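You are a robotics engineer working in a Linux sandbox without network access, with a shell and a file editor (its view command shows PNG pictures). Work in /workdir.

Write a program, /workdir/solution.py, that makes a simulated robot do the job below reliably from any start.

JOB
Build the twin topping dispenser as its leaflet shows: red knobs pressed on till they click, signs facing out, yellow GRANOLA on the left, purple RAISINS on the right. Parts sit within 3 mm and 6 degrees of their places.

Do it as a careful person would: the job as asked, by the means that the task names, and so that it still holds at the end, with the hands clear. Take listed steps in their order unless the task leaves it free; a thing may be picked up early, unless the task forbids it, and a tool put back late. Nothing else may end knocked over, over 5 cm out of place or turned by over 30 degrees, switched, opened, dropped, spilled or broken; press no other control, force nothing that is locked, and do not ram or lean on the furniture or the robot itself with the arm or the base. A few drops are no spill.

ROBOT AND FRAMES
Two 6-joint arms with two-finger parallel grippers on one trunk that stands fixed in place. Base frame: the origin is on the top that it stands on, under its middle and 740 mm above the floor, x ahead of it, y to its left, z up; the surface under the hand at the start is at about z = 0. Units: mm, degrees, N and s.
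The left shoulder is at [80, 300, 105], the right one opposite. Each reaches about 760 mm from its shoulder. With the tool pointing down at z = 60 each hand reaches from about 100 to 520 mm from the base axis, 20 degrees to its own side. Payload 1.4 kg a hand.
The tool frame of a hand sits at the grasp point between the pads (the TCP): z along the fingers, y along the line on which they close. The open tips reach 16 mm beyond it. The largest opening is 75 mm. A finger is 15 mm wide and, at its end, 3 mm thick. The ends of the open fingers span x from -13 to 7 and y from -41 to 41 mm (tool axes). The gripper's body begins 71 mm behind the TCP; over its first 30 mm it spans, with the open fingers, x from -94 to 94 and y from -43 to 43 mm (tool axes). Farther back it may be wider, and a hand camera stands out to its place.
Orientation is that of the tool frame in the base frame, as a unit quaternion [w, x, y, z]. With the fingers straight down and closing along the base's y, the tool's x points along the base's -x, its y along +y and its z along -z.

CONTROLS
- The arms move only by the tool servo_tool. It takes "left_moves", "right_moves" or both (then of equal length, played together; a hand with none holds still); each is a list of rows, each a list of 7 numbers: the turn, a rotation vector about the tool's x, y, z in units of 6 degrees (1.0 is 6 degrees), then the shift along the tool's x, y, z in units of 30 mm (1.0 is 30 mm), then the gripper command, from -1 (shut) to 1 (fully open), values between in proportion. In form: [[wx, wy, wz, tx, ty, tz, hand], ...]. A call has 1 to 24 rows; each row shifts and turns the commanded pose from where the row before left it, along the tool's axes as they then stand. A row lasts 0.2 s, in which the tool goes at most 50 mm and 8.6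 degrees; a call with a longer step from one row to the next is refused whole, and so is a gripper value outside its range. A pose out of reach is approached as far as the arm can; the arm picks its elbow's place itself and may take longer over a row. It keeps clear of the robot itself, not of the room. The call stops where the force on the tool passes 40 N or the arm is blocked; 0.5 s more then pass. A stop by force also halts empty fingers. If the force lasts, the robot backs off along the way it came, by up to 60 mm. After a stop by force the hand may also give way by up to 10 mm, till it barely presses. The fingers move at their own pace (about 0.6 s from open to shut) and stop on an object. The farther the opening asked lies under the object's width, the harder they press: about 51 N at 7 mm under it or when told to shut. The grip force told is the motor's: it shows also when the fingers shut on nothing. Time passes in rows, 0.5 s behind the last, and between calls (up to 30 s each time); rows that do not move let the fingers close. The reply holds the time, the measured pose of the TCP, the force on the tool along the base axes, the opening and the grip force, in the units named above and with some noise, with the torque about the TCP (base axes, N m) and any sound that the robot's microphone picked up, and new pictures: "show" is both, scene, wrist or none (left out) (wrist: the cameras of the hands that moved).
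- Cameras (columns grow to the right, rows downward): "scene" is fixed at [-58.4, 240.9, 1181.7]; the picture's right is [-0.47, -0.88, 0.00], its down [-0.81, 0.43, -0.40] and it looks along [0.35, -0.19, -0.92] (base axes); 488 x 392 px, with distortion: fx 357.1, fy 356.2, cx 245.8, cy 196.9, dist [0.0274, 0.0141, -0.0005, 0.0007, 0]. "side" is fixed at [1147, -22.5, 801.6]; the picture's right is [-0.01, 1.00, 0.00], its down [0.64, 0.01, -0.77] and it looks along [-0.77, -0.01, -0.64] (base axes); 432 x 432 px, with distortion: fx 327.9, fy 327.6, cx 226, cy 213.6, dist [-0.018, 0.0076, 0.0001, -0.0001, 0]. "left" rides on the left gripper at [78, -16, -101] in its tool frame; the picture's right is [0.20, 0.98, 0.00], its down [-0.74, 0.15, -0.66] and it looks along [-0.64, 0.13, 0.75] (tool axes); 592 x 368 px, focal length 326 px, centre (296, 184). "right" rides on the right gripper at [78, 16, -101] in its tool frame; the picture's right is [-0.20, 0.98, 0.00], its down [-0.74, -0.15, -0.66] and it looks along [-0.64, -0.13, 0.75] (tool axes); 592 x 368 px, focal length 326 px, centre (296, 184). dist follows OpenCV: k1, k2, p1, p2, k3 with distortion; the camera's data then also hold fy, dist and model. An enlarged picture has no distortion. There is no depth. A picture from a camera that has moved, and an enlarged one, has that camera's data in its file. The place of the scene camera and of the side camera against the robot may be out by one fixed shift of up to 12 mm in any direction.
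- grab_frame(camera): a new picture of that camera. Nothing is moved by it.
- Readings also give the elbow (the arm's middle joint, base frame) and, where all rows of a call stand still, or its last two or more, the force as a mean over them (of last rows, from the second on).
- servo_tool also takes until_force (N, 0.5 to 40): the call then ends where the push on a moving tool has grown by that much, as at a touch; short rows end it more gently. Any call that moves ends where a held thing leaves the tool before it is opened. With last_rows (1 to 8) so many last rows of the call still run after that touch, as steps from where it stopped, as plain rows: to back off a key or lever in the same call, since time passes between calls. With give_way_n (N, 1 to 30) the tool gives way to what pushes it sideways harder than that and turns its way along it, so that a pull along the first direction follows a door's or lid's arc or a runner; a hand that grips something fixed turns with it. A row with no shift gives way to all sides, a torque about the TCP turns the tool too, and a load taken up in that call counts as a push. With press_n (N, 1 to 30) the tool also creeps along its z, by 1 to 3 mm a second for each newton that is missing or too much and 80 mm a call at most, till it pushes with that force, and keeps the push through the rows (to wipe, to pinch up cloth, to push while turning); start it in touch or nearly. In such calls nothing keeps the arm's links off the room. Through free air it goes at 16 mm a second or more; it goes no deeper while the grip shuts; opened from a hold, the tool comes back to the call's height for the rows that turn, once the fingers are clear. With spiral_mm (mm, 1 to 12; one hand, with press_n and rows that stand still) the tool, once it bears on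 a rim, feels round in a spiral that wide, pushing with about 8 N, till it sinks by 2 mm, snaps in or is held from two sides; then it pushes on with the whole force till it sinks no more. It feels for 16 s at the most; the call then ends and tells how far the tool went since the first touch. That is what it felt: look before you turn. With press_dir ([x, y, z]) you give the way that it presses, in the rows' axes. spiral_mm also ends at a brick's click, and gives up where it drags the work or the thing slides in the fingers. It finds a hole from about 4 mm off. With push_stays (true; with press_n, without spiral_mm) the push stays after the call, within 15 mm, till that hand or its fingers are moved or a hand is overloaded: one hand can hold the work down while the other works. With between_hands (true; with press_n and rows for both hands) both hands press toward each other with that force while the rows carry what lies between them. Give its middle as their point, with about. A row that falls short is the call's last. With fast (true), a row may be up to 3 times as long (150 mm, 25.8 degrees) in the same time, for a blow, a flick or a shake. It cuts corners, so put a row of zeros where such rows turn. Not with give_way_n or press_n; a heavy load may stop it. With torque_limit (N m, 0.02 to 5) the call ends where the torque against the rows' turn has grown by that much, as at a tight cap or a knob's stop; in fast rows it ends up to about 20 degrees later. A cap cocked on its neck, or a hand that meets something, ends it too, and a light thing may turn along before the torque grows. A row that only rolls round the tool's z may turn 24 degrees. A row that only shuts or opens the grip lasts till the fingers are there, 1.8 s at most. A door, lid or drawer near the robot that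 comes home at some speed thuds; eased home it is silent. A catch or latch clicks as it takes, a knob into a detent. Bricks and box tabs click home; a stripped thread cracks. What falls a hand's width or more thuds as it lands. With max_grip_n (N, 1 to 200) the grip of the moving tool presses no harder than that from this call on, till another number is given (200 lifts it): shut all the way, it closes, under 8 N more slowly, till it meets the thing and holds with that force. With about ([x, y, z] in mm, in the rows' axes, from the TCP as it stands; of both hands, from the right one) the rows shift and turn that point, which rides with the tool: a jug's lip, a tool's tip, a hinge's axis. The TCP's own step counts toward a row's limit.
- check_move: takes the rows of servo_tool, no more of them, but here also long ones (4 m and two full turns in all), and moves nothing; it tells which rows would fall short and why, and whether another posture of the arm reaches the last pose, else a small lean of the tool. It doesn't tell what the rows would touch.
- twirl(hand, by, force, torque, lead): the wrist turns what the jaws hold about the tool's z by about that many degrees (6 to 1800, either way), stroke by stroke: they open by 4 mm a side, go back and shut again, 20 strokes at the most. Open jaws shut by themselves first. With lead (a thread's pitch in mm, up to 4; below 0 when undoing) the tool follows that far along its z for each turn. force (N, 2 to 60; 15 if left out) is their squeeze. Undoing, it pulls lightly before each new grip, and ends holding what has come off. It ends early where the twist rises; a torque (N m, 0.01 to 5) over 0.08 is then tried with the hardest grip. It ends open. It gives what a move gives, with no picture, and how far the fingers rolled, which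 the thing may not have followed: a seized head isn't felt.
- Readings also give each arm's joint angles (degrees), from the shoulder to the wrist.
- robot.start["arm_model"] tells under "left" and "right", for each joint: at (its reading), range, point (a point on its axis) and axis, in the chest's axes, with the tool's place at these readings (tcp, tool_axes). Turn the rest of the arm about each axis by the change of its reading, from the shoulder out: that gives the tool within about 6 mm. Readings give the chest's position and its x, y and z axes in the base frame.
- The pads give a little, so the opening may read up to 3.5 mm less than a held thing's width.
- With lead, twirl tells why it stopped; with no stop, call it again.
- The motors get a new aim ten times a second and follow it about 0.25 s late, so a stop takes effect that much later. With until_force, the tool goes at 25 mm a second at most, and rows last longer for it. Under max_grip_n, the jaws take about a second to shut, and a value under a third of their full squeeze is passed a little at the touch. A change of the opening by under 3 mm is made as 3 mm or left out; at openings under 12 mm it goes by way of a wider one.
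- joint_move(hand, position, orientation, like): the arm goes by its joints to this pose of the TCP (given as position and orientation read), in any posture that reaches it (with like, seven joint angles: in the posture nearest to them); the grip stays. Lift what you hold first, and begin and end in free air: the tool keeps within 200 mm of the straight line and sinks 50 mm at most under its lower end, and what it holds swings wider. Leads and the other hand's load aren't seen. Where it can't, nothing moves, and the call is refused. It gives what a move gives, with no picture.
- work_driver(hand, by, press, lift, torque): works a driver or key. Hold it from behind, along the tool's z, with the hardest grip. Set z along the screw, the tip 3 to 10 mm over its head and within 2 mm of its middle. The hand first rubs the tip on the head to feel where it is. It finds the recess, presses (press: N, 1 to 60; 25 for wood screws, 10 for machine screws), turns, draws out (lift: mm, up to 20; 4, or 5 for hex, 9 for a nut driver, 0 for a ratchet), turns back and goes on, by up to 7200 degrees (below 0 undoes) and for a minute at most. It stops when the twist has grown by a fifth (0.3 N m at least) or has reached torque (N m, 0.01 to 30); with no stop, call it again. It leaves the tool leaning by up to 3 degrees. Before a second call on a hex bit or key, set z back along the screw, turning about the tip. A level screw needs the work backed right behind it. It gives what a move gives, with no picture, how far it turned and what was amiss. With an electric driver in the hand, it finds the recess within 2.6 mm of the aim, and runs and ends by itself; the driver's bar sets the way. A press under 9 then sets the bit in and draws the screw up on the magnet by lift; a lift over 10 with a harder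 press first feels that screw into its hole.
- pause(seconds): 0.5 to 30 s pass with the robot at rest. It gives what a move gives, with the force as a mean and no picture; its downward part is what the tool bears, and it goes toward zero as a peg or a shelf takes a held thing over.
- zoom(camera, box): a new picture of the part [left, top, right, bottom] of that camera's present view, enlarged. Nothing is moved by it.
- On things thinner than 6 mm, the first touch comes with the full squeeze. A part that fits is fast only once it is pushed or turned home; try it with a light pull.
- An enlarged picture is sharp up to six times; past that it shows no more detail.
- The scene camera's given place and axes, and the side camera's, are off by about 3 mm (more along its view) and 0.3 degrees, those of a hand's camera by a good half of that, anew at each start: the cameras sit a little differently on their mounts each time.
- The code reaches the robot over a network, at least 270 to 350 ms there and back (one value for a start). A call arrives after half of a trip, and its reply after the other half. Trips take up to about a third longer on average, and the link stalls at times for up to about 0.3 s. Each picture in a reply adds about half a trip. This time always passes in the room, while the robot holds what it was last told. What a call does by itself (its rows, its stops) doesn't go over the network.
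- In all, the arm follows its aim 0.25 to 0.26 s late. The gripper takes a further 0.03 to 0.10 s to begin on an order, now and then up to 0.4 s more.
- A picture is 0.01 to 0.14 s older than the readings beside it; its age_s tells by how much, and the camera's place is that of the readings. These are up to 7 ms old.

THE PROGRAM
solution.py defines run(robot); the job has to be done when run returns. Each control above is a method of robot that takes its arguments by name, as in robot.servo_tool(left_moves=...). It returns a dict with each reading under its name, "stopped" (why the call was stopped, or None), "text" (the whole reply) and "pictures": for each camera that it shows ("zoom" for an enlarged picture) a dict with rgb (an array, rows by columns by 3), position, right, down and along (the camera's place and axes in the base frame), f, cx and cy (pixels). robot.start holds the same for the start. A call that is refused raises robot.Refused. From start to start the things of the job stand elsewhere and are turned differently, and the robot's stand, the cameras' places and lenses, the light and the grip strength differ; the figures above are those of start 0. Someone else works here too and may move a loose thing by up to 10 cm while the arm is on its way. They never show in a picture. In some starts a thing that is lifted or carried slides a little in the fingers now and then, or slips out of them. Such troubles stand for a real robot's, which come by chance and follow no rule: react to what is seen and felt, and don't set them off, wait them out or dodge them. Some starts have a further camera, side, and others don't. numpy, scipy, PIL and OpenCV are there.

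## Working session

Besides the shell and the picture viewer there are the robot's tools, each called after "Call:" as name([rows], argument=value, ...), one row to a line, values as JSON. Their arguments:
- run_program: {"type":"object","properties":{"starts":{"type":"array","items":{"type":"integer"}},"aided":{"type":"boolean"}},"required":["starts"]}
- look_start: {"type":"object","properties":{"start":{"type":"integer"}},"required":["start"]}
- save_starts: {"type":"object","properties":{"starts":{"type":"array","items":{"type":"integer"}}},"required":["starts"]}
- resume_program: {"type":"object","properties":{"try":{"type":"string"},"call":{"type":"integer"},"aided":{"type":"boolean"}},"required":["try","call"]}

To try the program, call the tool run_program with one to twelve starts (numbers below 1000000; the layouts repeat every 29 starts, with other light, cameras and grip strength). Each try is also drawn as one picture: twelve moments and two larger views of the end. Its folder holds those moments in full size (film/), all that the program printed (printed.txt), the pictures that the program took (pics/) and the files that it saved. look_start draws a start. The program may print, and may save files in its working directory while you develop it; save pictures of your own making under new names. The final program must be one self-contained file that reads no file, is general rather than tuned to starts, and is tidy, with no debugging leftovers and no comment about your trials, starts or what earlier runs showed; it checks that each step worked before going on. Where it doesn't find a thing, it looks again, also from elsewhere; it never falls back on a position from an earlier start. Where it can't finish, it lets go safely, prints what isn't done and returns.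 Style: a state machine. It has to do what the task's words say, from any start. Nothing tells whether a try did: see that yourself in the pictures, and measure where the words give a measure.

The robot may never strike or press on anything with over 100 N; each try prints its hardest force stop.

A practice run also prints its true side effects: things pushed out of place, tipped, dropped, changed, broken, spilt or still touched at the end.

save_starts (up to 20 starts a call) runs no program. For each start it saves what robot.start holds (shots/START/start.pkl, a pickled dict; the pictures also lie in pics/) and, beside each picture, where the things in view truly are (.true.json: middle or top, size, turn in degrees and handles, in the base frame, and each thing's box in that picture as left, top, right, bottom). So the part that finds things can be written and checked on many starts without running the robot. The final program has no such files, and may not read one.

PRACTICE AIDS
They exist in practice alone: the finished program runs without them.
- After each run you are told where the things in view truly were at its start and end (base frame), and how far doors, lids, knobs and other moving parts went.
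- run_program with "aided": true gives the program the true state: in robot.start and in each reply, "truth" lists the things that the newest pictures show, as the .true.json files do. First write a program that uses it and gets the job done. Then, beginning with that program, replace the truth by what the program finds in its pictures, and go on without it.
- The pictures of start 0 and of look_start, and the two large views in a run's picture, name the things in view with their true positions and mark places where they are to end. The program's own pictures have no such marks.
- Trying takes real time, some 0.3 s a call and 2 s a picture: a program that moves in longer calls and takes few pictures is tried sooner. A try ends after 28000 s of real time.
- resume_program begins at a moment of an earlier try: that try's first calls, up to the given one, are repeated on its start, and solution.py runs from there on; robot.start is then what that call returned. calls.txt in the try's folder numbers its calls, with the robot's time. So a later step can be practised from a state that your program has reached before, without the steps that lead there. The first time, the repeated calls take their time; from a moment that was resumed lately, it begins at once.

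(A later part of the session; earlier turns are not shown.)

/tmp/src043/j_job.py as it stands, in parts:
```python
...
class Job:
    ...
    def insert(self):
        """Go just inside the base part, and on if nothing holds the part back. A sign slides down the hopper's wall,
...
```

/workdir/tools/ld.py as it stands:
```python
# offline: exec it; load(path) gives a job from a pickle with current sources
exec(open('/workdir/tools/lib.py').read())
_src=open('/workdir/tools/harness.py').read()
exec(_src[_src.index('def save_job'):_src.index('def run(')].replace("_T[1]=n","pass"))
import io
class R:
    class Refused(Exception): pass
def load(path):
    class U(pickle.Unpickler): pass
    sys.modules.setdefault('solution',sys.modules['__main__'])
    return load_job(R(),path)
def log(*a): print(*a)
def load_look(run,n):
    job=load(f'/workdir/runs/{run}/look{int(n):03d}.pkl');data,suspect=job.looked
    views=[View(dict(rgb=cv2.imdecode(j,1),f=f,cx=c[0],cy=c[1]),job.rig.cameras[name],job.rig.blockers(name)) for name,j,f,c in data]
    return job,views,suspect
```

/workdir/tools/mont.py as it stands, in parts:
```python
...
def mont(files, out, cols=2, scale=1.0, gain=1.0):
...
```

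```bash
cd /workdir; cat tools/harness.py; cat tools/lk.py; cat tools/fall.py
```

```text
# ---- development harness: logging, overlays, state pickles, resume
import io,os,sys,traceback
_LOG=open('log.txt','w',buffering=1);_T=[0.,0]
def log(*a): _LOG.write('%6.1f c%d '%tuple(_T)+' '.join(x if isinstance(x,str) else np.array2string(np.asarray(x,float),precision=1,suppress_small=True,floatmode='fixed') for x in a)+'\n')
_print=print
def print(*a): log('PRINT',' '.join(map(str,a)))
_call=Rig.call
class TimeUp(BaseException): pass
_reply=[None];_truth=[]
_lim=[1800.,time.time(),None]
def _call2(s,control,**k):
    if _lim[2] is None: _lim[2]=_T[0] if _T[0] else s.robot.start['t']
    if _T[0]-_lim[2]>_lim[0] or time.time()-_lim[1]>1.6*_lim[0]+200: raise TimeUp()
    r=_call(s,control,**k);_T[0]=r.get('t',_T[0]);_T[1]+=1;_reply[0]=r
    if r.get('truth'): _truth.append(r['truth']);del _truth[:-60]
    if r.get('stopped'): log('STOP',r['stopped'])
    if control=='servo_tool' and 'out of reach' in r['text'] or control=='check_move' and 'fall short: row' in r['text']: log('TEXT',' | '.join(l for l in r['text'].split('\n') if 'reach' in l or 'short' in l)[:400])
    for w in('heard','slid','slip'):
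        for l in r['text'].split('\n'):
            if w in l and not l.startswith('stopped'): log('HEARD',l[:200]);break
    if control=='servo_tool':
        for h,a in s.arms.items():
            if h+'_moves' in k: _last[h]=len(k[h+'_moves'])
    return r
_last={};Rig.call=_call2
def _lag(a):
    g=a.reading_at(a.goal);return np.r_[rotvec(g@inv(a.reading)),g[:3,3]-a.reading[:3,3]]
_moves=[];_play=Rig.play
def _play2(s,paths,**k):
    q0={a:a.q for a in paths};r=_play(s,paths,**k)
    for a,p in paths.items(): _moves.append((a.name,len(p),q0[a],a.goal,a.q,inverse(inv(a.shoulder)@a.aim),a.heading,a.trim,_lag(a),a.stray(),a.load is not None,_job[0].state.__name__ if _job[0] else ''))
    for a,p in paths.items(): log('   mv',a.name[0],'n%d'%len(p),'lag',_lag(a),'F',a.force,'gap %.1f'%a.gap)
    return r
Rig.play=_play2
_study=Sight.study;_n=[0];_job=[None]
def _study2(s,views,suspect=None):
    _n[0]+=1;names={id(c):n for n,c in s.rig.cameras.items()}
    data=[(names[id(v.camera)],cv2.imencode('.jpg',v.rgb,[1,97,cv2.IMWRITE_JPEG_SAMPLING_FACTOR,cv2.IMWRITE_JPEG_SAMPLING_FACTOR_444])[1],v.f,v.centre+.5) for v in views]
    _job[0].looked=(data,suspect);save_job(_job[0],'look%03d.pkl'%_n[0]);_job[0].looked=None
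    t0=time.process_time();L=suspect.local if suspect else None
    fit,ch=_study(s,views,suspect)
    if ch is not None: log("  CHANGE",twist(ch))
    log('  look%d'%_n[0],'+'.join(names[id(v.camera)][:2] for v in views),'%.1fs'%(time.process_time()-t0),*(['d',twist(inv(L)@suspect.local),'*%d/%.2f'%(fit.seen[suspect],fit.support[suspect])] if suspect else []),' '.join('%s %d/%.2f'%(t.kind.name[:3],fit.seen[t],fit.support[t]) for t in fit.things if fit.seen[t]>25 and t is not suspect and (fit.support[t]<.36 or t.kind.name=='stand')))
    return fit,ch
Sight.study=_study2
_pan=Rig.panorama
def _pan2(s,*a):
    v=_pan(s,*a)
    if not os.path.exists('pano.pkl') and _T[1]<30: pickle.dump(dict(pic=png(dict(rgb=v.rgb,f=v.f,cx=v.centre[0]+.5,cy=v.centre[1]+.5)),start=dict(s.robot.start),q={h:a.q for h,a in s.arms.items()}),open('pano.pkl','wb'))
    return v
Rig.panorama=_pan2
_note=Job.note
def _note2(s,e):
    if not isinstance(e,Setback): log('CRASH',traceback.format_exc()[-900:]);_conf['crashes']=_conf.get('crashes',0)+1
    if _conf.get('crashes',0)>2: raise TimeUp()
    _note(s,e)
Job.note=_note2
_miss=Job.miss
def _miss2(s,o):
    m=_miss(s,o);t=s.move.thing;P=t.kind.twin(s.place(o),t.pose);R=s.bench.stand.pose[:3,:3]
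    log('  miss',o,'%.2f'%m,np.r_[rotvec(t.pose@inv(P))@R,(t.pose-P)[:3,3]@R],true_rel(s,t) if _truth else '');return m
Job.miss=_miss2
def true_of(thing,back=4,within=40):
    for ts in _truth[::-1][:back]:
        c=[t for t in ts if TRUE_KIND.get(t['name'])==thing.kind.name and norm(t['centre']-thing.middle)<within]
        if c: return min(c,key=lambda t:norm(t['centre']-thing.middle))
def true_rel(job,thing):
    b=job.bench.base_of(thing.kind,job.station) or job.bench.stand;t,B=true_of(thing),true_of(b,20)
    if not t or not B: return 'T?'
    R=job.bench.stand.pose[:3,:3];d=((t['centre']-np.array(B['centre']))-(thing.middle-b.middle))@R
    return 'Terr %s tilt %s/%s yaw %.0f/%.0f'%(d.round(1),t['tilt'],B['tilt'],wrap(t['yaw']-yaw_of(thing.pose),90),wrap(B['yaw']-yaw_of(b.pose),90))
def true_seat(job,thing):
    t,S=true_of(thing),true_of(job.bench.stand,20)
    if not t or not S: return 'TRUE ?'
    T=flat(*S['centre'][:2],S['yaw']);N=T@shift(STATIONS[job.station if thing.station is None else thing.station],0,0)@thing.kind.seat
    return 'TRUE %s yaw %.0f tilt %.0f'%(((t['centre']-apply(N,thing.shape.middle))@T[:3,:3]).round(1),wrap(t['yaw']-S['yaw'],90),t['tilt'])
_judge=Job.judge
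def _judge2(s,thing):
    S=s.bench.seat(thing.kind,thing.station);log('PRINT',thing.kind.name,'%d:'%thing.station,twist(inv(S)@thing.kind.twin(thing.pose,S)),true_seat(s,thing) if _truth else '')
    return _judge(s,thing)
Job.judge=_judge2
_accept=Sight.accept
def _accept2(s,fit):
    new=[t for t in fit.things if not t.proven and fit.seen[t]>10]
    if new: log('  proof',' '.join('%s%s %d/%.2f'%(t.kind.name[:3],'' if not _truth or t.kind.name in('rack','leaflet') or true_of(t,60,15) else '?',fit.seen[t],fit.support[t]) for t in new))
    return _accept(s,fit)
Sight.accept=_accept2
_add=Sight.add
def _add2(s,kind,pose):
    _add(s,kind,pose);t=s.bench.things[-1];log('  ADD',kind.name,t.middle,'%.2f'%_worth.get(pose.tobytes(),0),'' if not _truth or kind.name in('rack','leaflet','knob') or true_of(t,60,25) else 'PHANTOM?')
Sight.add=_add2
_au=Sight.audit
def _au2(s,v,t):
    p=t.pose;_au(s,v,t)
    if apart(p,t.pose)[1]>45 or apart(p,t.pose)[0]>45: log('PRINT TURNED',t.kind.name,t.middle,t.votes-t.votes[0])
Sight.audit=_au2
_fs=Sight.follow_stand
def _fs2(s,fit):
    p=[t.pose for t in s.bench.all('stand')];r=_fs(s,fit)
    if r is not fit: log('  FOLLOW','%.2f>%.2f'%(fit.support[s.bench.stand],r.support[s.bench.stand]),apart(p[0],s.bench.stand.pose))
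    return r
Sight.follow_stand=_fs2
_cc=Sight.cross_check
def _cc2(s,v,t):
    p=t.middle;r=_cc(s,v,t)
    if r: log('  CROSS',t.kind.name,t.middle-p)
    return r
Sight.cross_check=_cc2
_rate=Sight.rate;_worth={}
def _rate2(s,*a):
    w,p=_rate(s,*a);_worth[p.tobytes()]=w
    if len(a)>4: log('  RATE',a[1].name,'%.2f'%w)
    return w,p
Sight.rate=_rate2
_forget=Sight.forget
def _forget2(s,t): log('  FORGET',t.kind.name,t.middle);_forget(s,t)
Sight.forget=_forget2
_letter=Sight.lettering
def _letter2(s,view,sign):
    r=_letter(s,view,sign);t=true_of(sign)
    log('  LETTER',str(r),'yaw %.0f true %s'%(yaw_of(sign.pose),t and t['yaw']));return r
Sight.lettering=_letter2
def save_job(job,path):
    class P(pickle.Pickler):
        def persistent_id(s,o):
            if o is job.rig.robot: return 'robot'
            if isinstance(o,Site): return 'N' if path.startswith('look') else None
            if isinstance(o,Kind): return 'K'+o.name
            if isinstance(o,Shape): return 'S'+next((n for n,k in job.bench.kinds.items() if k.shape is o),'')
            if isinstance(o,type) and o.__name__ in globals() and globals()[o.__name__] is o: return 'C'+o.__name__
            if o is job.bench.chart.distances: return 'N'
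            if o is job.bench.chart.cells:
                if _chart[0] is not o: _chart[:]=o,os.path.abspath('chart%d.npz'%_T[1]);np.savez_compressed(_chart[1],cells=o)
                return 'H'+_chart[1]
    job.sight.views,vs=[],job.sight.views;job.sight.overview,ov=None,job.sight.overview
    old=job.state;job.state=old.__name__ if old else None;tr=job.__dict__.pop('trouble',None)
    with open(path,'wb') as f: P(f).dump(job.__dict__ and (job,_T[1]))
    job.state=old;job.trouble=tr;job.sight.views=vs;job.sight.overview=ov
_chart=[None,None];_KF=[]
def load_job(robot,path):
    if not _KF: _KF.extend((make_kinds(),finger_shape()))
    K,F=_KF;ch=[]
    class U(pickle.Unpickler):
        def persistent_load(s,i):
            if i=='robot': return robot
            if i=='N': return None
            if i[0]=='H': ch.append(i[1:]);return None
            return K[i[1:]] if i[0]=='K' else globals()[i[1:]] if i[0]=='C' else K[i[1:]].shape if i[1:] else F
    job,n=U(open(path,'rb')).load();job.state=getattr(job,job.state) if job.state else None;_T[1]=n
    for k,v in dict(tugs=0,weight=0,presses=0,misreads=0,hold=None,mishaps=0,fumbles=0,blind_spots=[],reviews=0,snaps=np.inf).items(): job.__dict__.setdefault(k,v)
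    job.rig.__dict__.setdefault('snaps',0);job.sight.views=[];job.sight.overview=None;job.sight.__dict__.setdefault('phantoms',[])
    for t in job.bench.things+job.bench.lost: t.__dict__.setdefault('proven',True);t.__dict__.setdefault('votes',0);t.__dict__.setdefault('handled',True);t.__dict__.setdefault('looks',t.kind.looks);t.__dict__.setdefault('fell',False);t.__dict__.setdefault('tumbled',False);t.__dict__.setdefault('stuck',False);t.__dict__.setdefault('passed',False);t.__dict__.setdefault('unread',t.kind.name in SIGNS)
    for a in job.rig.arms.values(): a.__dict__.setdefault('adrift',False)
    job.bench.__dict__.setdefault('daring',0)
    if not isinstance(job.bench.chart,Chart): job.bench.chart=Chart(job.rig.cameras['scene'])
    if ch:
        z=np.load(ch[0]);c=job.bench.chart
        if 'cells' in z: c.cells=z['cells'];_chart[:]=c.cells,ch[0]
        else:
            v=View(dict(rgb=np.zeros((8,8,3),np.uint8),f=float(z['f']),cx=z['c'][0]+.5,cy=z['c'][1]+.5),job.rig.cameras['scene'])
            grid=np.dstack([np.moveaxis(np.indices(c.SIZE),0,-1)*c.CELL+c.LOW,np.zeros(c.SIZE)]);c.cells=cv2.remap(np.uint8(np.where(z['d']>0,1,2)),np.float32(v.project(grid)[0]),None,cv2.INTER_NEAREST,borderValue=2)
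            for a in job.rig.arms.values(): a.trim=np.zeros(6)
        c.measure()
    return job
def _reduce(self,protocol): return _new,(type(self),),self.__dict__
def _new(c): return c.__new__(c)
def report(job):
    b=job.bench
    if not b.all('stand'): return
    for t in b.things:
        if t.station is not None:
            N=b.stand.pose@shift(STATIONS[t.station],0,0)@t.kind.seat;P=t.kind.twin(t.pose,N)
            log('END',t.kind.name,str(t.station),(P[:3,3]-N[:3,3])@b.stand.pose[:3,:3],'%.1f'%apart(P,N)[1])
def drive(job,until=lambda:False):
    while job.state and not until():
        m=job.move;name=job.state.__name__
        log('==',name,*([m.thing.kind.name,m.arm.name,'st %s'%job.station,'relay' if m.target.station is None else '','cost %.1f w %.0f'%(m.cost,m.width),m.way[0],m.way[-1]] if m and name not in('choose','survey','finish','search','read_signs','review','confirm') else []),'cpu %.0f'%time.process_time())
        if name in('choose','line_up','carry','release','brace','press','insert'): save_job(job,'job%d.pkl'%_T[1])
        if name=='choose' and job.open_seats() and job.open_seats()[0][0]==_conf.get('stop'): break
        job.step()
        if time.time()-_lim[1]>1.6*_lim[0]+200: raise TimeUp()
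def truth(*names):
    for t in _reply[0].get('truth') or []:
        if any(n in t['name'] for n in names): log('TRUTH',t['name'],t['centre'],'yaw %s tilt %s'%(t['yaw'],t['tilt']),*[k+str(v) for k,v in t.items() if k not in('name','centre','yaw','tilt','size','box','foot_top_z')])
def snap(job,name,cam,points=None):
    cv2.imwrite(name+'.png',job.rig.view(cam,points).rgb[...,::-1])
_conf={}
def run(robot):
    _conf.update(eval(open('/workdir/tools/conf.txt').read()));conf=_conf
    resume=conf.get('resume') if robot.start['t']>0 else None
    if isinstance(resume,list): resume=min(resume,key=lambda p:abs(p[0]-robot.start['t']))[1]
    globals()['STEPS']=tuple(s for s in STEPS if s[0] not in conf.get('skip',()))
    if robot.start.get('truth'): _truth.append(robot.start['truth'])
    job=load_job(robot,resume) if resume else Job(robot)
    _job[0]=job;_lim[:]=conf.get('tmax',1800),time.time(),robot.start['t'];_T[0]=robot.start['t'];_reply[0]=robot.start
    try:
        if 'experiment' in globals(): experiment(job)
        else: drive(job)
    except TimeUp:
        log('TIMEUP');_print('TIMEUP')
    except Exception:
        log('CRASH',traceback.format_exc());_print(traceback.format_exc()[-600:])
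    pickle.dump(_moves,open('moves.pkl','wb'));save_job(job,'job_end.pkl');report(job)
    log('RSS %d MB'%(__import__('resource').getrusage(0).ru_maxrss/1024))
    _print('placed',sum(t.station is not None for t in job.bench.things),'cpu %.0f'%time.process_time(),'calls',_T[1])
# montage of looks (re-fitted with current sources): lk.py rundir cols scale n[:view[:x,y,w,h]] ...   (n with suffix b = before the fit, r = raw)
exec(open('/workdir/tools/ld.py').read())
d,cols,sc=sys.argv[1],int(sys.argv[2]),float(sys.argv[3]);ims=[]
for a in sys.argv[4:]:
    n,*rest=a.split(':');job,views,sus=load_look(d,n.rstrip('br'))
    if n[-1] not in 'br':
        L=sus.local if sus else None;fit,ch=job.sight.study(views,sus);print(end="" if ch is None else "CHANGE %s "%twist(ch))
        if sus: print(n,sus.kind.name,twist(inv(L)@sus.local),fit.seen[sus],round(fit.support[sus],2))
    for k,v in enumerate(views):
        if rest and str(k) not in rest[0]: continue
        im=draw(v,job.bench.things if n[-1]!='r' else [],job.sight.hiders(),scale=sc,gain=1.3,gap=6)
        if len(rest)>1: x,y,w,h=(int(float(t)*sc) for t in rest[1].split(','));im=im[y:y+h,x:x+w].copy()
        cv2.putText(im,n,(3,14),0,.5,(255,255,255),1);ims.append(im)
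mont(ims,'/workdir/v/a.png',cols)
# fall.py kinds trials : can a part that lies on one of its sides be brought in?
import sys
_a=sys.argv;sys.argv=_a[:1]
exec(open('/workdir/tools/fake.py').read().split("if __name__")[0])
def trial(n,name,r,rng):
    R=Fake(n);job=R.job=Job(R);job.n=n;job.sight.views=[None];out.clear();job.step();job.step();b=job.bench
    Sight.reconsider=lambda s,v,t:setattr(t,'fell',False);Sight.convinces=lambda s,t:True;Rig.view=lambda *a:None
    for step in STEPS:
        if name in step:
            k=step.index(name) if name in SIGNS else rng.integers(2)
            o=[t for t in b.all(step[1-k]) if t.station is None][0];o.ride_on(b.stand,b.seat(o.kind,1-k));o.station=1-k;o.unread=False
            break
        for k,nm in enumerate(step):
            t=[t for t in b.all(nm) if t.station is None][0];t.ride_on(b.stand,b.seat(t.kind,k));t.station=k
    t=[t for t in b.all(name) if t.station is None][0];home=t.middle
    for _ in range(999):
        p=home+rng.uniform(.1,1.1)*(b.stand.middle-home)+rng.normal(0,70,3);P=flat(*p[:2],rng.uniform(0,360))@t.kind.rests[r]
        balls=carry(P,skin_balls(t.shape))
        if thing_gaps(balls,[o for o in b.things if o is not t]).min()>3 and ball_gaps(balls,FURNITURE).min()>5 and 60<p[0]<560: break
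    t.lie_at(P);t.unread=False;n0=len(out);rel=0
    for _ in range(150):
        if t.station is not None or job.mishaps>1: break
        rel+=job.state.__name__=='set_down';job.step()
    return ('%d'%rel if t.station is not None else 'X(%d:%d,%d)'%(n,*p[:2]))
def main():
    for name in _a[1].split(','):
        name,*only=name.split(':')
        for r in (map(int,only) if only else range(len(_K[name].rests))):
            rng=np.random.default_rng(r);t0=time.process_time()
            _print(name,r,' '.join(trial(int(rng.integers(29)),name,r,rng) for _ in range(int(_a[2]))),'cpu %.0f'%(time.process_time()-t0),flush=True)
main()
```

```bash
cd /workdir; cat src/f_rig.py; sed -n 1,134p src/c_models.py
```

```text
# ---------------------------------------------------------------- talking to the robot

TRAVEL, CREEP = 38.0, 9.0
TRIM_LIMIT = np.array([2, 2.5, 2.5, 6, 5, 5])


class Setback(Exception):
    """A step didn't work out; the text says why."""


def resample(corners, count):
    """Points at even steps of the index along a chain of corners."""
    corners = np.asarray(corners, float)
    return np.column_stack([np.interp(count, np.arange(len(corners)), column) for column in corners.T])


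def paced(arm, corners, pace):
    """Joint readings, one for each row, that follow the corners at up to pace mm a row and ease in and out."""
    index = np.linspace(0, len(corners) - 1, 24 * len(corners) - 23)
    q = resample(corners, index)
    T = arm.reading_at(q)
    way = np.linalg.norm(np.diff(T[:, :3, 3], axis=0), axis=1)
    angle = np.degrees(np.linalg.norm(np.diff(T[:, :3, :3], axis=0), axis=(1, 2))) / np.sqrt(2)
    effort = np.max([way, 5.0 * angle, 4.0 * np.abs(np.diff(q, axis=0)).max(1)], axis=0) / pace
    effort = np.cumsum(np.r_[0, effort + 1e-6])
    for count in itertools.count(1):
        steps = np.minimum(np.minimum(np.arange(count) + 1, count - np.arange(count)) / 2.5, 1)
        if steps.sum() >= effort[-1]:
            return resample(corners, np.interp(np.cumsum(steps) / steps.sum() * effort[-1], effort, index))


def split_long_steps(starts, poses):
    """Each arm's poses, with more put in where a step is longer than a row may be, and the index of each."""
    index, filled = [], {arm: [] for arm in poses}
    for k in range(len(next(iter(poses.values())))):
        steps = {arm: (p[k - 1] if k else starts[arm], p[k]) for arm, p in poses.items()}
        count = int(max(np.max(np.divide(apart(*step), (48, 8.3))) for step in steps.values())) + 1
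        index += [k] * count
        for arm, step in steps.items():
            filled[arm] += [blend(*step, (n + 1) / count) for n in range(count)]
    return filled, index


def rows_through(arm, poses, opening):
    steps = [twist(inv(a) @ b) for a, b in itertools.pairwise([arm.aim, *poses])]
    return [[*(s[:3] / 6).tolist(), *(s[3:] / 30).tolist(), 2 * float(opening) / WIDEST - 1] for s in steps]


class Rig:
    """Both arms and all cameras."""

    def __init__(self, robot):
        self.robot, self.belief = robot, Belief()
        finger = finger_shape()
        self.arms = {name: Arm(name, self.belief, robot.start, finger) for name in SIDE}
        self.cameras = {name: arm.camera for name, arm in self.arms.items()}
        self.lenses = {name: (p["f"], np.array([p["cx"], p["cy"]]), np.array(p["rgb"].shape[1::-1]))
                       for name, p in robot.start["pictures"].items()}
        self.snaps = 0
        self.fixed = [name for name in self.lenses if name not in SIDE]
        for name in self.fixed:
            self.cameras[name] = Node(camera_pose(robot.start["pictures"][name]))
            self.belief.doubt(self.cameras[name], (0.3, 0.3, 0.3, 8, 8, 9))

    def call(self, control, **arguments):
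        try:
            reply = getattr(self.robot, control)(**arguments)
        except self.robot.Refused as refusal:
            raise Setback(f"{control} was refused: {refusal}")
        self.snaps += bool(re.search(r"heard.*(snap|click)", reply["text"]))
        for name, arm in self.arms.items():
            if name + "_position" in reply:
                arm.read(reply)
        return reply

    def play(self, paths, pushing=False):
        """Send each arm through its joint readings, one a row. Under a push the command lies far from the hand, so it
        is kept when a row falls a little short."""
        count = max(len(path) for path in paths.values())
        paths = {arm: np.asarray(path)[np.minimum(np.arange(count), len(path) - 1)] for arm, path in paths.items()}
        poses, index = split_long_steps({arm: arm.aim for arm in paths}, {arm: arm.commands(q) for arm, q in paths.items()})
        for first in range(0, len(index), 24):
            part = slice(first, first + 24)
            moves = {arm.name + "_moves": rows_through(arm, poses[arm][part], arm.opening) for arm in paths}
            reply = self.call("servo_tool", **moves)
            short = "out of reach" in reply["text"]
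            for arm, q in paths.items():
                arm.adrift |= short
                arm.aim, arm.goal = poses[arm][part][-1], q[index[part][-1]]
                arm.trail = [*arm.trail, *q[index[part]]][-60:]
            if reply["stopped"] or short and not pushing:
                for arm in self.arms.values() if reply["stopped"] else paths:
                    arm.rest()
                    arm.jolted, arm.adrift = arm.jolted or arm in paths, True
                raise Setback(f"the move stopped: {reply['stopped'] or 'out of reach'}")

    def allows(self, arm, postures, opening):
        """Whether the robot would let the arm go through these postures without meeting its own body. If it bars
        the way there from early on, that tells nothing against them."""
        way = resample([arm.goal, lifted(arm.goal, VIA_POSTURES[0], 1), lifted(postures[0], VIA_POSTURES[0], 1), postures[0]],
                       np.linspace(0, 3, 25 - len(postures))[1:])
        rows = rows_through(arm, arm.reading_at(np.vstack([way, postures])), opening)
        text = self.call("check_move", **{arm.name + "_moves": rows})["text"]
        short = re.search(r"fall short: row ([\d, ]+).*body", text)
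        barred = {int(row) for row in short[1].split(",")} if short else set()
        return max(barred, default=0) <= len(way) or barred >= {*range(2 * len(way) // 3, len(way) + 1)}

    def move(self, routes, pace=TRAVEL, slack=15.0):
        """Take each arm from where it is through the corners of its route, to within slack mm."""
        self.play({arm: paced(arm, [arm.goal, *route], pace) for arm, route in routes.items()})
        for arm in routes:
            if arm.lag() > slack + 40 * arm.adrift:
                arm.jolted = arm.adrift = True
                raise Setback(f"the {arm.name} arm is held back")
            if pace == TRAVEL:
                arm.catch_up()

    def line(self, arm, T, pace=CREEP, slack=15.0):
        """Take the hand straight to a pose."""
        start = arm.frames(arm.goal)[6]
        way, angle = apart(start, T)
        q = arm.solve(np.array([blend(start, T, s) for s in np.linspace(0, 1, int(way / 10 + angle / 3) + 2)[1:]]))
        if leeway(q).min() < -1:
            raise Setback(f"the {arm.name} arm doesn't reach")
        self.move({arm: q}, pace, slack)

    def settle(self, arm, within, tries=3):
        """Trim the command till the hand is within so many mm of its goal."""
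        for _ in range(tries):
            if arm.stray() < within:
                break
            arm.trim = np.clip(arm.trim + 0.55 * (arm.goal - arm.q), -TRIM_LIMIT, TRIM_LIMIT)
            self.play({arm: [arm.goal]})

    def bear(self, push, force, sways=()):
        """Bring a push to a force and sway it, and tell whether the robot lets the command go that far."""
        arm, goals = push.arm, push.goals(force, [np.zeros(3), *sways])
        path = np.vstack([paced(arm, [arm.goal, goals[0]], CREEP), goals[1:]])
        rows = rows_through(arm, arm.trimmed(path[-24:]), arm.opening)
        if "fall short: row" in self.call("check_move", **{arm.name + "_moves": rows})["text"]:
            return False
        self.play({arm: path}, pushing=True)
        return True

    def relax(self, push):
        """Take a push back, unless the robot has done that itself at a stop."""
        arm = push.arm
        if not arm.jolted:
            with contextlib.suppress(Setback):
                self.play({arm: paced(arm, [arm.goal, push.rest], 2 * CREEP)}, pushing=True)
        arm.trail, arm.jolted = push.trail, False

    def grip(self, arm, opening):
        arm.opening = float(np.clip(opening, 0, WIDEST))
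        self.play({arm: [arm.goal]})

    def blockers(self, camera):
        """Balls of the robot that stand in a camera's way; its own fingers are modelled as shapes."""
        return np.vstack([FURNITURE] + [arm.balls(arm.q, arm.gap) for arm in self.arms.values() if arm.name != camera])

    def pixels(self, camera, points):
        f, centre, _ = self.lenses[camera]
        c = apply(inv(self.cameras[camera].pose), points)
        return centre + f * c[..., :2] / np.maximum(c[..., 2:], 1.0)

    def sees(self, camera, points):
        """The share of the points that lie in a camera's picture and clear of the robot."""
        pixels, eye = self.pixels(camera, points), self.cameras[camera].pose[:3, 3]
        inside = np.all((pixels > 0) & (pixels < self.lenses[camera][2]), axis=1)
        return float((inside & ~shadowed(eye, points, self.blockers(camera))).mean())

    def picture(self, camera, box=None):
        if box is None:
            picture = self.call("grab_frame", camera=camera)["pictures"][camera]
        else:
            picture = self.call("zoom", camera=camera, box=[int(b) for b in box])["pictures"]["zoom"]
        if camera in self.arms:
            self.arms[camera].read_picture(picture)
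        return picture

    def view(self, camera, points=None):
        """A view of all that a hand's camera sees, or one enlarged on the points; None if they are out of sight."""
        box = None
        if points is not None:
            size = self.lenses[camera][2]
            pixels = np.clip(self.pixels(camera, points), 0, size)
            if np.ptp(pixels, axis=0).min() < 6:
                return None
            span = size * np.clip(((np.ptp(pixels, axis=0) + 8) / size).max(), 1 / 6, 0.98)
            corner = np.clip((pixels.min(0) + pixels.max(0) - span) / 2, 0, size - span)
            box = (*corner, *(corner + span))
        return View(self.picture(camera, box), self.cameras[camera], self.blockers(camera))

    def panorama(self, camera, points, detail):
        """One view, with detail pixels to the mm, pieced together from enlargements that cover the points."""
        f, centre, size = self.lenses[camera]
        scale = max(detail * self.cameras[camera].pose[2, 3] / f, 1.1)
        pixels = self.pixels(camera, points)
        pixels = pixels[np.all((pixels > 0) & (pixels < size), axis=1)]
        low, high, span = pixels.min(0), pixels.max(0), size / scale
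        counts = np.ceil((high - low) / (0.94 * span)).astype(int)
        rgb = np.zeros((*(scale * (high - low)).astype(int)[::-1], 3), np.uint8)
        filled = np.zeros(rgb.shape[:2], bool)
        for tile in sorted(itertools.product(*map(range, counts)), key=lambda tile: norm(tile - (counts - 1) / 2)):
            middle = low + (np.array(tile) + 0.5) * (high - low) / counts
            if np.all(np.abs(pixels - middle) < span / 2, axis=1).any():
                corner = np.clip(middle - span / 2, 0, size - span)
                part = self.picture(camera, (*corner, *(corner + span)))
                k = scale * f / part["f"]
                offset = scale * (centre - low) - 0.5 - k * (np.array([part["cx"], part["cy"]]) - 0.5)
                piece = cv2.warpAffine(part["rgb"], np.c_[k * np.eye(2), offset], rgb.shape[1::-1], None, cv2.INTER_LINEAR)
                own = cv2.erode(np.uint8(piece.any(2)), np.ones((5, 5))) > 0
                both = own & filled
                gain = np.median((rgb[both] + 1.0) / (piece[both] + 1.0), axis=0) if both.sum() > 200 else 1.0
                rgb[own], filled = np.clip(piece[own] * gain, 0, 255), filled | own
        rgb[~filled] = np.median(rgb[filled][::9], axis=0)
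        cx, cy = scale * (centre - low)
        return View({"rgb": rgb, "f": scale * f, "cx": cx, "cy": cy}, self.cameras[camera], self.blockers(camera))

# ---------------------------------------------------------------- the things of the job
# In its own frame each stands as in the finished dispenser, with the front toward -y.

STATIONS = (-66.0, 66.0)
ALONG_Y = turn(X, 90)
BOTH_SIDES = (mirror(1), mirror(-1))


def corner_plates(shape, foot, tip, bevel, **how):
    """Eight bevelled plates that take the corners of a housing between them."""
    outline = [(30, foot), (32.5, foot), (32.5, tip), (32.2, tip), (30, bevel)]
    at = how.pop("at", np.eye(4))
    for quarter, side in itertools.product(turns(Z, 4), BOTH_SIDES):
        shape.piece(prism(outline, 1, (18.8, 32.5)), at @ quarter @ side, **how)


def stand_shape():
    s = Shape("dark")
    s.box((-130, 130), (-78, 78), (0, 9))
    s.box((-130, 130), (52, 60), (9, 77))
    s.box((-130, 130), (-36, 60), (77, 85))
    for x in STATIONS:
        at = shift(x, 0, 0)
        s.lathe([(24, 85), (23.15, 85), (23.15, 77)], at)
        s.box((-36, 36), (36, 50), (9, 17.3), at=at)
        for side in BOTH_SIDES:
            s.piece(prism([(41.7, 50), (46.7, 50), (46.7, -62), (45.7, -62), (41.7, -50.5)], 2, (9, 15)), at @ side)
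        corner_plates(s, 85, 108, 104.8, at=at)
    return s.finish()


def pan_shape():
    s, stretch = Shape("green"), (33.1, 47.6)
    s.box((-37.5, 37.5), (-52, 52), (0.1, 2.3), edges=False)
    s.ring([(4.9, 1), (6.4, 1), (6.9, 2.1), (6.9, 14.8), (6.3, 15.7), (5.4, 15.7), (4.9, 14.8)], 8, stretch)
    s.lathe([(0, 0), (5, 0), (6, 0.27), (6.73, 1), (7, 2), (7, 14.8), (6.84, 15.4), (6.4, 15.84), (5.8, 16), (5.2, 15.84),
             (4.76, 15.4), (4.6, 14.8), (4.6, 2.7), (0, 2.4)], None, 16, stretch)
    s.box((-13.6, 13.6), (-70.3, -54.4), (6, 21.5))
    return s.finish()


def chute_shape():
    s = Shape("dark")
    s.lathe([(18.5, 0), (21.7, 0), (21.7, 27.6), (28.5, 27.6), (28.5, 38), (25.2, 38), (18.5, 27.5), (18.5, 0)])
    s.ring([(19.3, 0), (21.6, 0), (21.6, 27.6), (19.3, 27.6)])
    s.ring([(19.3, 27.6), (28.4, 27.6), (28.4, 38), (26.2, 38)])
    return s.finish()


def housing_shape():
    s = Shape("white")
    for half in turns(Z, 2):
        s.box((26, 29), (-29, 29), (0, 40), at=half)
        s.box((-5.5, 5.5), (26, 29), (0, 27.2), at=half)
        for side in BOTH_SIDES:
            s.piece(prism([(26, 0), (26, 40), (7.3, 40), (5.5, 36.8), (5.5, 0)], 1, (26, 29)), half @ side)
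    return s.finish()


def wheel_shape():
    s = Shape("orange")
    s.lathe([(0, -31.5), (3.8, -31.5), (5, -30), (5, -24.6), (8.9, -24.6), (8.9, 24.6), (5, 24.6), (5, 51),
             (3.8, 52.5), (0, 52.5)], ALONG_Y)
    s.rod(8.9, (-24.6, 24.6), ALONG_Y)
    s.rod(5, (-30, 51), ALONG_Y, tinted=False)
    for sixth in turns(Y, 6):
        s.box((8.5, 22.9), (-22, 22), (-1, 1), at=sixth)
    return s.finish()


def knob_shape():
    s = Shape("red")
    s.lathe([(0, 0), (11.7, 0), (11.7, 16), (20.4, 16), (20.4, 27.3), (19, 29), (0, 29)])
    s.rod(11.7, (0, 16))
    s.rod(20.2, (16, 27.3))
    s.rod(18.8, (27.3, 29))
    return s.finish()


def hopper_shape():
    s = Shape("clear")
    funnel = np.array([(a - d, b * (a - d), z) for a, z in ((29, 27.7), (48, 49.5)) for d in (0, 2.5) for b in (-1, 1)])
    for quarter in turns(Z, 4):
        s.box((45.5, 48), (-48, 45.5), (49.5, 106), at=quarter, clear=True)
        s.piece(funnel, quarter, clear=True)
        s.box((26.5, 29), (-29, 26.5), (7.8, 27.7), at=quarter, clear=True, tinted=False)
        s.box((29, 32.5), (-32.5, 29), (11.7, 16.2), at=quarter, tinted=False)
    corner_plates(s, 12, 0, 3, tinted=False)
    s.box((-30, 30), (-55.8, -48), (64.4, 67.4), tinted=False)
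    for side in BOTH_SIDES:
        s.box((26.7, 30), (-54, -48), (67.4, 92.3), at=side, tinted=False)
        s.box((21.6, 30), (-55.8, -54), (67.4, 92.3), at=side, tinted=False)
    return s.finish()


def sign_shape(tint):
    s = Shape(tint)
    s.box((-25, 25), (-2, 2), (0, 36))
    return s.finish()


def cover_shape():
    s = Shape("dark")
    s.box((-48, 48), (-48, 48), (7, 10.2))
    s.box((-42.7, 42.7), (-42.7, 42.7), (0, 7))
    s.lathe([(12.7, 10.2), (11.7, 10.2), (11.7, 29), (10.4, 31), (0, 31)])
    s.rod(11.7, (10.2, 29))
    return s.finish()


def rack_shape():
    s = Shape("dark")
    s.box((-34.5, 34.5), (-42, 42), (0, 3.6))
    for y, side in itertools.product((-26, 26), (1, -1)):
        rail = [(2.5, 3.6), (6.7, 3.6), (6.7, 13.2), (3.8, 13.2), (2.5, 11.3)]
        s.piece(prism(rail, 0, (-28.8, 28.8)), shift(0, y, 0) @ mirror(1, side))
    return s.finish()


def leaflet_shape():
    s = Shape("paper")
    s.box((-210, 210), (0, 2), (0, 297), at=turn(X, -30))
    s.piece(prism([(8, 0), (210, 0), (130, 205)], 0, (-140, 140)), edges=False, tinted=False)
    return s.finish()


def finger_shape():
    """A finger, somewhat enlarged, as it hides things from the hand's camera."""
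    s = Shape()
    tip = [(x, y, 17.5) for x in (-12, 9) for y in (-1.5, 6)]
    s.piece(np.array(tip + [(x, y, -60) for x in (-88, 12) for y in (-2, 32)], float))
    s.box((-100, 12), (-40, 32), (-72, -57))
    return s.finish()
```

```bash
cd /workdir; ls runs/043_start111/pics | awk -F_ '$1>=150 && $1<=180' | tr '\n' ' '; ls runs/043_start111/ | grep -v pkl; ls runs/043_start111/film; ls runs/043_start111 | grep -E "job1[5-7]" | tr '\n' ' '
```

```text
153_left.json 153_left.png 154_zoom.json 154_zoom.png 155_zoom.json 155_zoom.png 159_left.json 159_left.png 160_zoom.json 160_zoom.png 162_left.json 162_left.png 169_left.json 169_left.png 175_left.json 175_left.png 178_left.json 178_left.png 179_zoom.json 179_zoom.png 180_zoom.json 180_zoom.png calls.txt
chart169.npz
chart172.npz
chart174.npz
chart177.npz
chart180.npz
chart182.npz
chart184.npz
chart187.npz
chart190.npz
chart193.npz
chart195.npz
chart197.npz
chart199.npz
chart201.npz
chart203.npz
chart205.npz
chart207.npz
chart210.npz
chart213.npz
chart215.npz
chart217.npz
chart220.npz
chart222.npz
chart224.npz
chart226.npz
chart228.npz
chart230.npz
chart232.npz
chart234.npz
chart236.npz
chart238.npz
chart240.npz
chart242.npz
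chart244.npz
chart246.npz
chart248.npz
chart250.npz
chart253.npz
chart266.npz
chart269.npz
chart271.npz
chart274.npz
chart277.npz
chart279.npz
chart282.npz
chart285.npz
chart287.npz
chart290.npz
chart292.npz
chart295.npz
chart297.npz
chart299.npz
chart301.npz
chart303.npz
chart305.npz
chart307.npz
chart309.npz
chart311.npz
chart314.npz
chart316.npz
chart319.npz
chart322.npz
chart324.npz
chart326.npz
chart328.npz
chart331.npz
chart333.npz
chart335.npz
chart337.npz
chart339.npz
chart341.npz
chart343.npz
chart345.npz
chart347.npz
chart349.npz
chart35.npz
chart351.npz
chart60.npz
chart63.npz
chart65.npz
film
film.png
log.txt
pics
printed.txt
solution.py
00_0s.png
01_43s.png
02_90s.png
03_118s.png
04_167s.png
05_245s.png
06_307s.png
07_450s.png
08_566s.png
09_712s.png
10_1002s.png
11_1107s.png
job153.pkl job169.pkl job172.pkl job174.pkl job177.pkl 
```

```bash
cd /workdir; sed -n 150,176p runs/043_start111/calls.txt | cut -c1-110; ls runs/043_start111/pics | grep png | awk -F_ '$1>=70 && $1<=110' | tr '\n' ' '; cat tools/dev.py | head -80
```

```text
150 302.1 s servo_tool
151 302.4 s grab_frame
152 302.8 s zoom
153 303.2 s zoom
154 306.9 s servo_tool
155 307.9 s servo_tool
156 309.5 s servo_tool
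157 315.3 s servo_tool
158 320.1 s servo_tool
159 325.7 s servo_tool
160 329.9 s servo_tool
161 330.1 s zoom
162 330.6 s zoom
163 331.1 s zoom
164 331.5 s zoom
165 332.0 s zoom
166 332.4 s zoom
167 332.9 s zoom
168 333.4 s zoom
169 333.8 s zoom
170 343.6 s servo_tool
171 347.2 s servo_tool
172 347.5 s grab_frame
173 357.9 s servo_tool
174 358.1 s grab_frame
175 370.1 s servo_tool
176 372.9 s servo_tool
070_zoom.png 071_zoom.png 072_zoom.png 073_zoom.png 074_zoom.png 075_zoom.png 076_zoom.png 080_left.png 083_left.png 086_left.png 088_left.png 089_zoom.png 096_left.png 097_zoom.png 098_zoom.png 101_left.png 102_zoom.png 103_zoom.png 109_left.png 
# ---- development helpers (not in the final program)
import pickle,time
TRUE_KIND={'dispenser stand':'stand','catch pan':'pan','black chute':'chute','wheel housing':'housing','paddle wheel':'wheel','clear hopper':'hopper','granola sign':'granola','raisins sign':'raisins','hopper cover':'cover','red knob':'knob'}
TRUE_OFF={'pan':(0,8.5,0),'wheel':(0,10.5,20.6),'hopper':(0,4,0),'granola':(0,0,4),'raisins':(0,0,4)}
def truth_poses(truth):
    out=[]
    for t in truth:
        k=TRUE_KIND.get(t['name'])
        if k is None: continue
        T=flat(t['centre'][0],t['centre'][1],t['yaw']);out.append((k,T@shift(TRUE_OFF.get(k,(0,0,0)))))
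        if k=='granola': out.append(('rack',T@shift(0,26,0)))
    return out
def unpng(p): return dict(p,rgb=cv2.imdecode(p['rgb'],1)) if p['rgb'].ndim<3 else p
def png(p): return dict(p,rgb=cv2.imencode('.png',p['rgb'])[1])
def draw(view,things,hiders=None,scale=1,gain=1.,gap=5):
    im=(255*(view.rgb[...,::-1]/255.)**(1/gain)).astype(np.uint8)
    im=cv2.resize(im,None,fx=scale,fy=scale,interpolation=cv2.INTER_CUBIC if scale>=1 else cv2.INTER_AREA)
    for t in things:
        i=visible_edges(view,t,things if hiders is None else hiders,gap/scale)
        for u,v in (view.project(apply(t.pose,t.shape.points[i]))[0]+.5)*scale:
            if 0<=u<im.shape[1] and 0<=v<im.shape[0]: im[int(v),int(u)]=(0,255,255) if t.shape.tint else (255,0,255)
    return im
```

```bash
cd /workdir; ls runs/043_start111/pics | grep png | awk -F_ '$1>=180 && $1<=235' | tr '\n' ' '; cat tools/lib.py; cat runs/043_start111/pics/178_left.json | head -c 600
```

```text
180_zoom.png 190_zoom.png 191_zoom.png 192_zoom.png 193_zoom.png 194_zoom.png 195_zoom.png 196_zoom.png 197_zoom.png 198_zoom.png 202_left.png 204_left.png 208_left.png 211_left.png 214_right.png 216_left.png 220_left.png 223_right.png 227_left.png 229_left.png 231_right.png 233_left.png # offline lib: exec it.  Loads the src modules plus helpers.
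import glob,pickle,time,json,sys,os
for _f in sorted(glob.glob('/workdir/src/[a-y]_*.py')): exec(compile(open(_f).read(),_f,'exec'))
exec(open('/workdir/tools/dev.py').read())
sys.path.insert(0,'/workdir/tools');from mont import mont
np.set_printoptions(precision=2,suppress=True,linewidth=170)
TR=pickle.load(open('/workdir/tools/truth.pkl','rb'))
def start_of(s): return pickle.load(open(f'/workdir/shots/{s}/start.pkl','rb'))
{"position": [270.2, 286.7, 70.8], "right": [0.9907, -0.0424, -0.129], "down": [0.124, -0.1046, 0.9868], "along": [-0.0552, -0.9936, -0.0984], "f": 326.5, "cx": 296.0, "cy": 184.0, "age_s": 0.1}
```

```bash
cd /workdir; python -c "
import cv2,sys
sys.path.insert(0,'tools');from mont import mont
ims=[cv2.imread('runs/043_start111/pics/'+n+'.png') for n in ('190_zoom','202_left','204_left','208_left')]
mont(ims,'v/a.png',2)"
```

```text
(no output)
```

View /workdir/v/a.png

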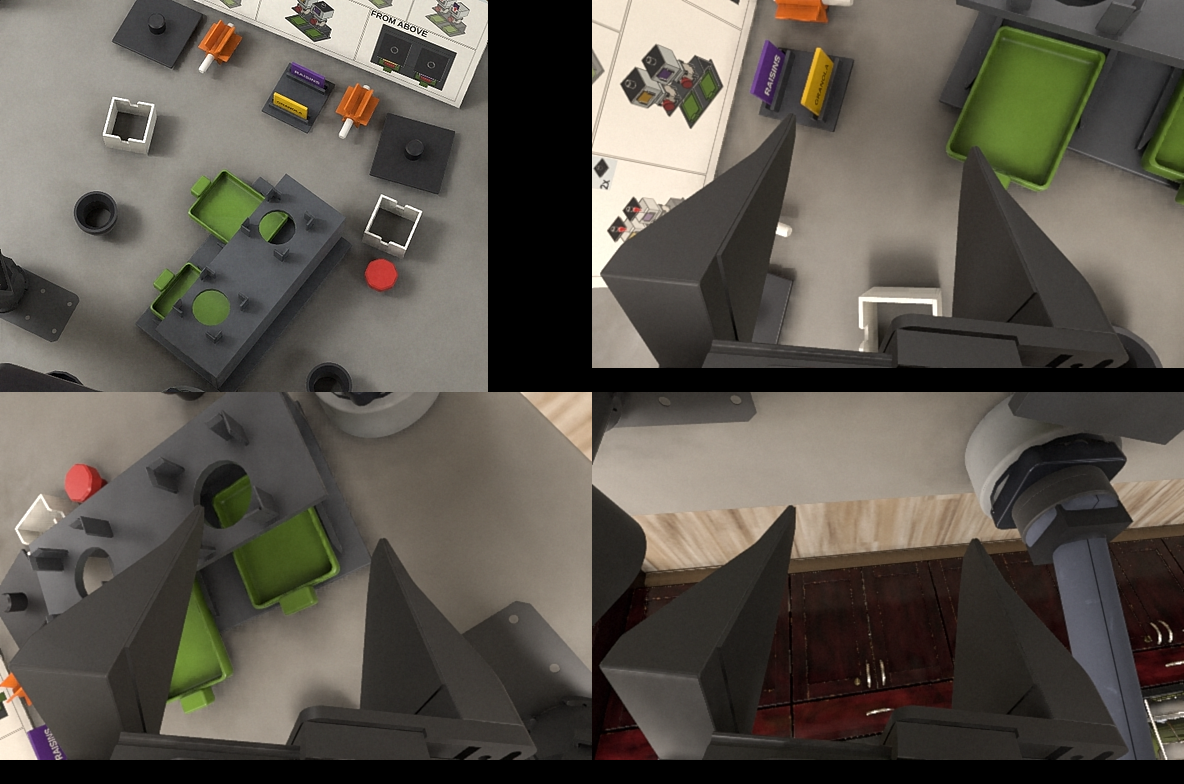

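```bash
cd /workdir; for f in runs/0[234]*/log.txt; do grep -H -A4 "STOP.*held thing left" $f | grep -E "PRINT|FORGET|recover" | cut -c1-130 | sed 's/the move stopped.*//; s/log.txt.//' | tr '\n' ' ' | sed 's/runs\/[0-9]*_start[0-9]*\///2g; s/  */ /g' | cut -c1-420; grep -q "held thing left" $f && echo " => $(tail -1 $(dirname $f)/printed.txt)"; done
```

```text
runs/028_start0/ 119.3 c48 PRINT grasp: 119.3 c48 == recover pan left st 0 cost 0.5 w 27 [ 0.0 -87.0 40.0] [0.0 2.0 0.5] cpu 13 
 => placed 9 cpu 98 calls 1219
runs/031_start41/ 333.5 c219 PRINT carry: 333.5 c219 == recover pan right st 1 cost 0.1 w 27 [-120.0 -25.0 40.0] [0.0 1.5 0.7] cpu 31 333.5 c219 FORGET pan [190.5 -79.0 26.9] 
 => placed 1 cpu 61 calls 375
runs/031_start46/ 850.6 c529 PRINT carry: 850.6 c529 == recover wheel right st 1 relay cost 4.9 w 25 [ 0.0 0.0 20.0] [0.0 0.0 0.0] cpu 59 850.6 c529 FORGET wheel [151.3 -63.8 69.9] 
 => placed 13 cpu 264 calls 1549
runs/031_start49/ 235.5 c121 PRINT carry: 235.5 c121 == recover pan left st 1 cost 0.3 w 27 [120.0 -25.0 40.0] [0.0 1.5 0.7] cpu 20 235.5 c121 FORGET pan [467.6 479.7 260.9] 
 => placed 16 cpu 101 calls 931
runs/035_start38/1652.0 c1007 PRINT carry: 1652.0 c1007 == recover cover right st 0 cost 0.1 w 24 [ 0.0 0.0 24.0] [0.0 0.0 0.0] cpu 214 1652.0 c1007 FORGET cover [ 467.9 -100.2 157.8] 
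 => placed 16 cpu 233 calls 1137
runs/035_start41/ 189.3 c88 PRINT carry: 189.3 c88 == recover pan right st 0 cost 0.1 w 29 [ 0.0 -87.0 18.0] [0.0 1.5 0.7] cpu 35 189.3 c88 FORGET pan [ 533.9 -350.1 137.9] 272.8 c125 PRINT carry: 272.8 c125 == recover pan right st 1 cost 0.1 w 29 [-120.0 -25.0 18.0] [0.0 1.5 0.7] cpu 53 272.8 c125 FORGET pan [ 544.5 -342.9 187.6] 
 => placed 16 cpu 293 calls 1129
runs/036_start43/2047.2 c1318 PRINT lay_aside: 2047.2 c1318 == recover wheel left st 0 cost 12.8 w 26 [ 0.0 0.0 44.0] [0.0 0.0 3.0] cpu 325 2047.2 c1318 FORGET wheel [394.6 489.2 356.5] 
 => placed 7 cpu 357 calls 1398
runs/038_start57/ 322.3 c149 PRINT carry: 322.3 c149 == recover pan right st 0 relay cost 4.5 w 4 [ 0.0 0.0 20.0] [0.0 0.0 0.0] cpu 45 322.3 c149 FORGET pan [ 306.9 -470.6 515.8] 
 => placed 1 cpu 255 calls 344
runs/041_start64/1316.1 c884 PRINT grasp: 1316.1 c884 == recover cover right st 0 cost 0.0 w 24 [ 0.0 0.0 24.0] [0.0 0.0 0.0] cpu 181 1316.1 c884 FORGET cover [ 489.9 -424.8 38.6] 
 => placed 16 cpu 200 calls 1014
runs/042_start100/ 166.2 c62 PRINT carry: 166.2 c62 == recover pan right st 1 cost 1.3 w 28 [-120.0 -25.0 18.0] [0.0 1.5 0.7] cpu 21 166.2 c62 FORGET pan [ 189.9 -125.5 98.9] 
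 => placed 16 cpu 167 calls 1111
runs/042_start107/ 242.2 c111 PRINT carry: 242.2 c111 == recover housing left st None relay cost 0.0 w 59 [ 0.0 0.0 20.0] [0.0 0.0 0.0] cpu 35 242.2 c111 FORGET housing [165.3 -3.5 79.9] 1040.5 c632 PRINT carry: 1040.5 c632 == recover hopper right st 0 relay cost 4.9 w 4 [ 0.0 0.0 20.0] [0.0 0.0 0.0] cpu 137 1040.5 c632 FORGET hopper [ 469.6 -288.5 109.9] 
 => placed 16 cpu 202 calls 980
runs/043_start111/ 306.9 c154 PRINT line_up: 306.9 c154 == recover pan left st 0 cost 3.3 w 4 [ 0.0 -87.0 18.0] [0.0 1.5 0.7] cpu 66 306.9 c154 FORGET pan [276.9 36.1 40.6] 
 => placed 1 cpu 439 calls 353
runs/043_start114/ 316.6 c140 PRINT carry: 316.6 c140 == recover pan left st 0 relay cost 5.0 w 4 [ 0.0 0.0 20.0] [0.0 0.0 0.0] cpu 72 316.6 c140 FORGET pan [330.5 106.7 122.6] 
 => placed 16 cpu 276 calls 998
```

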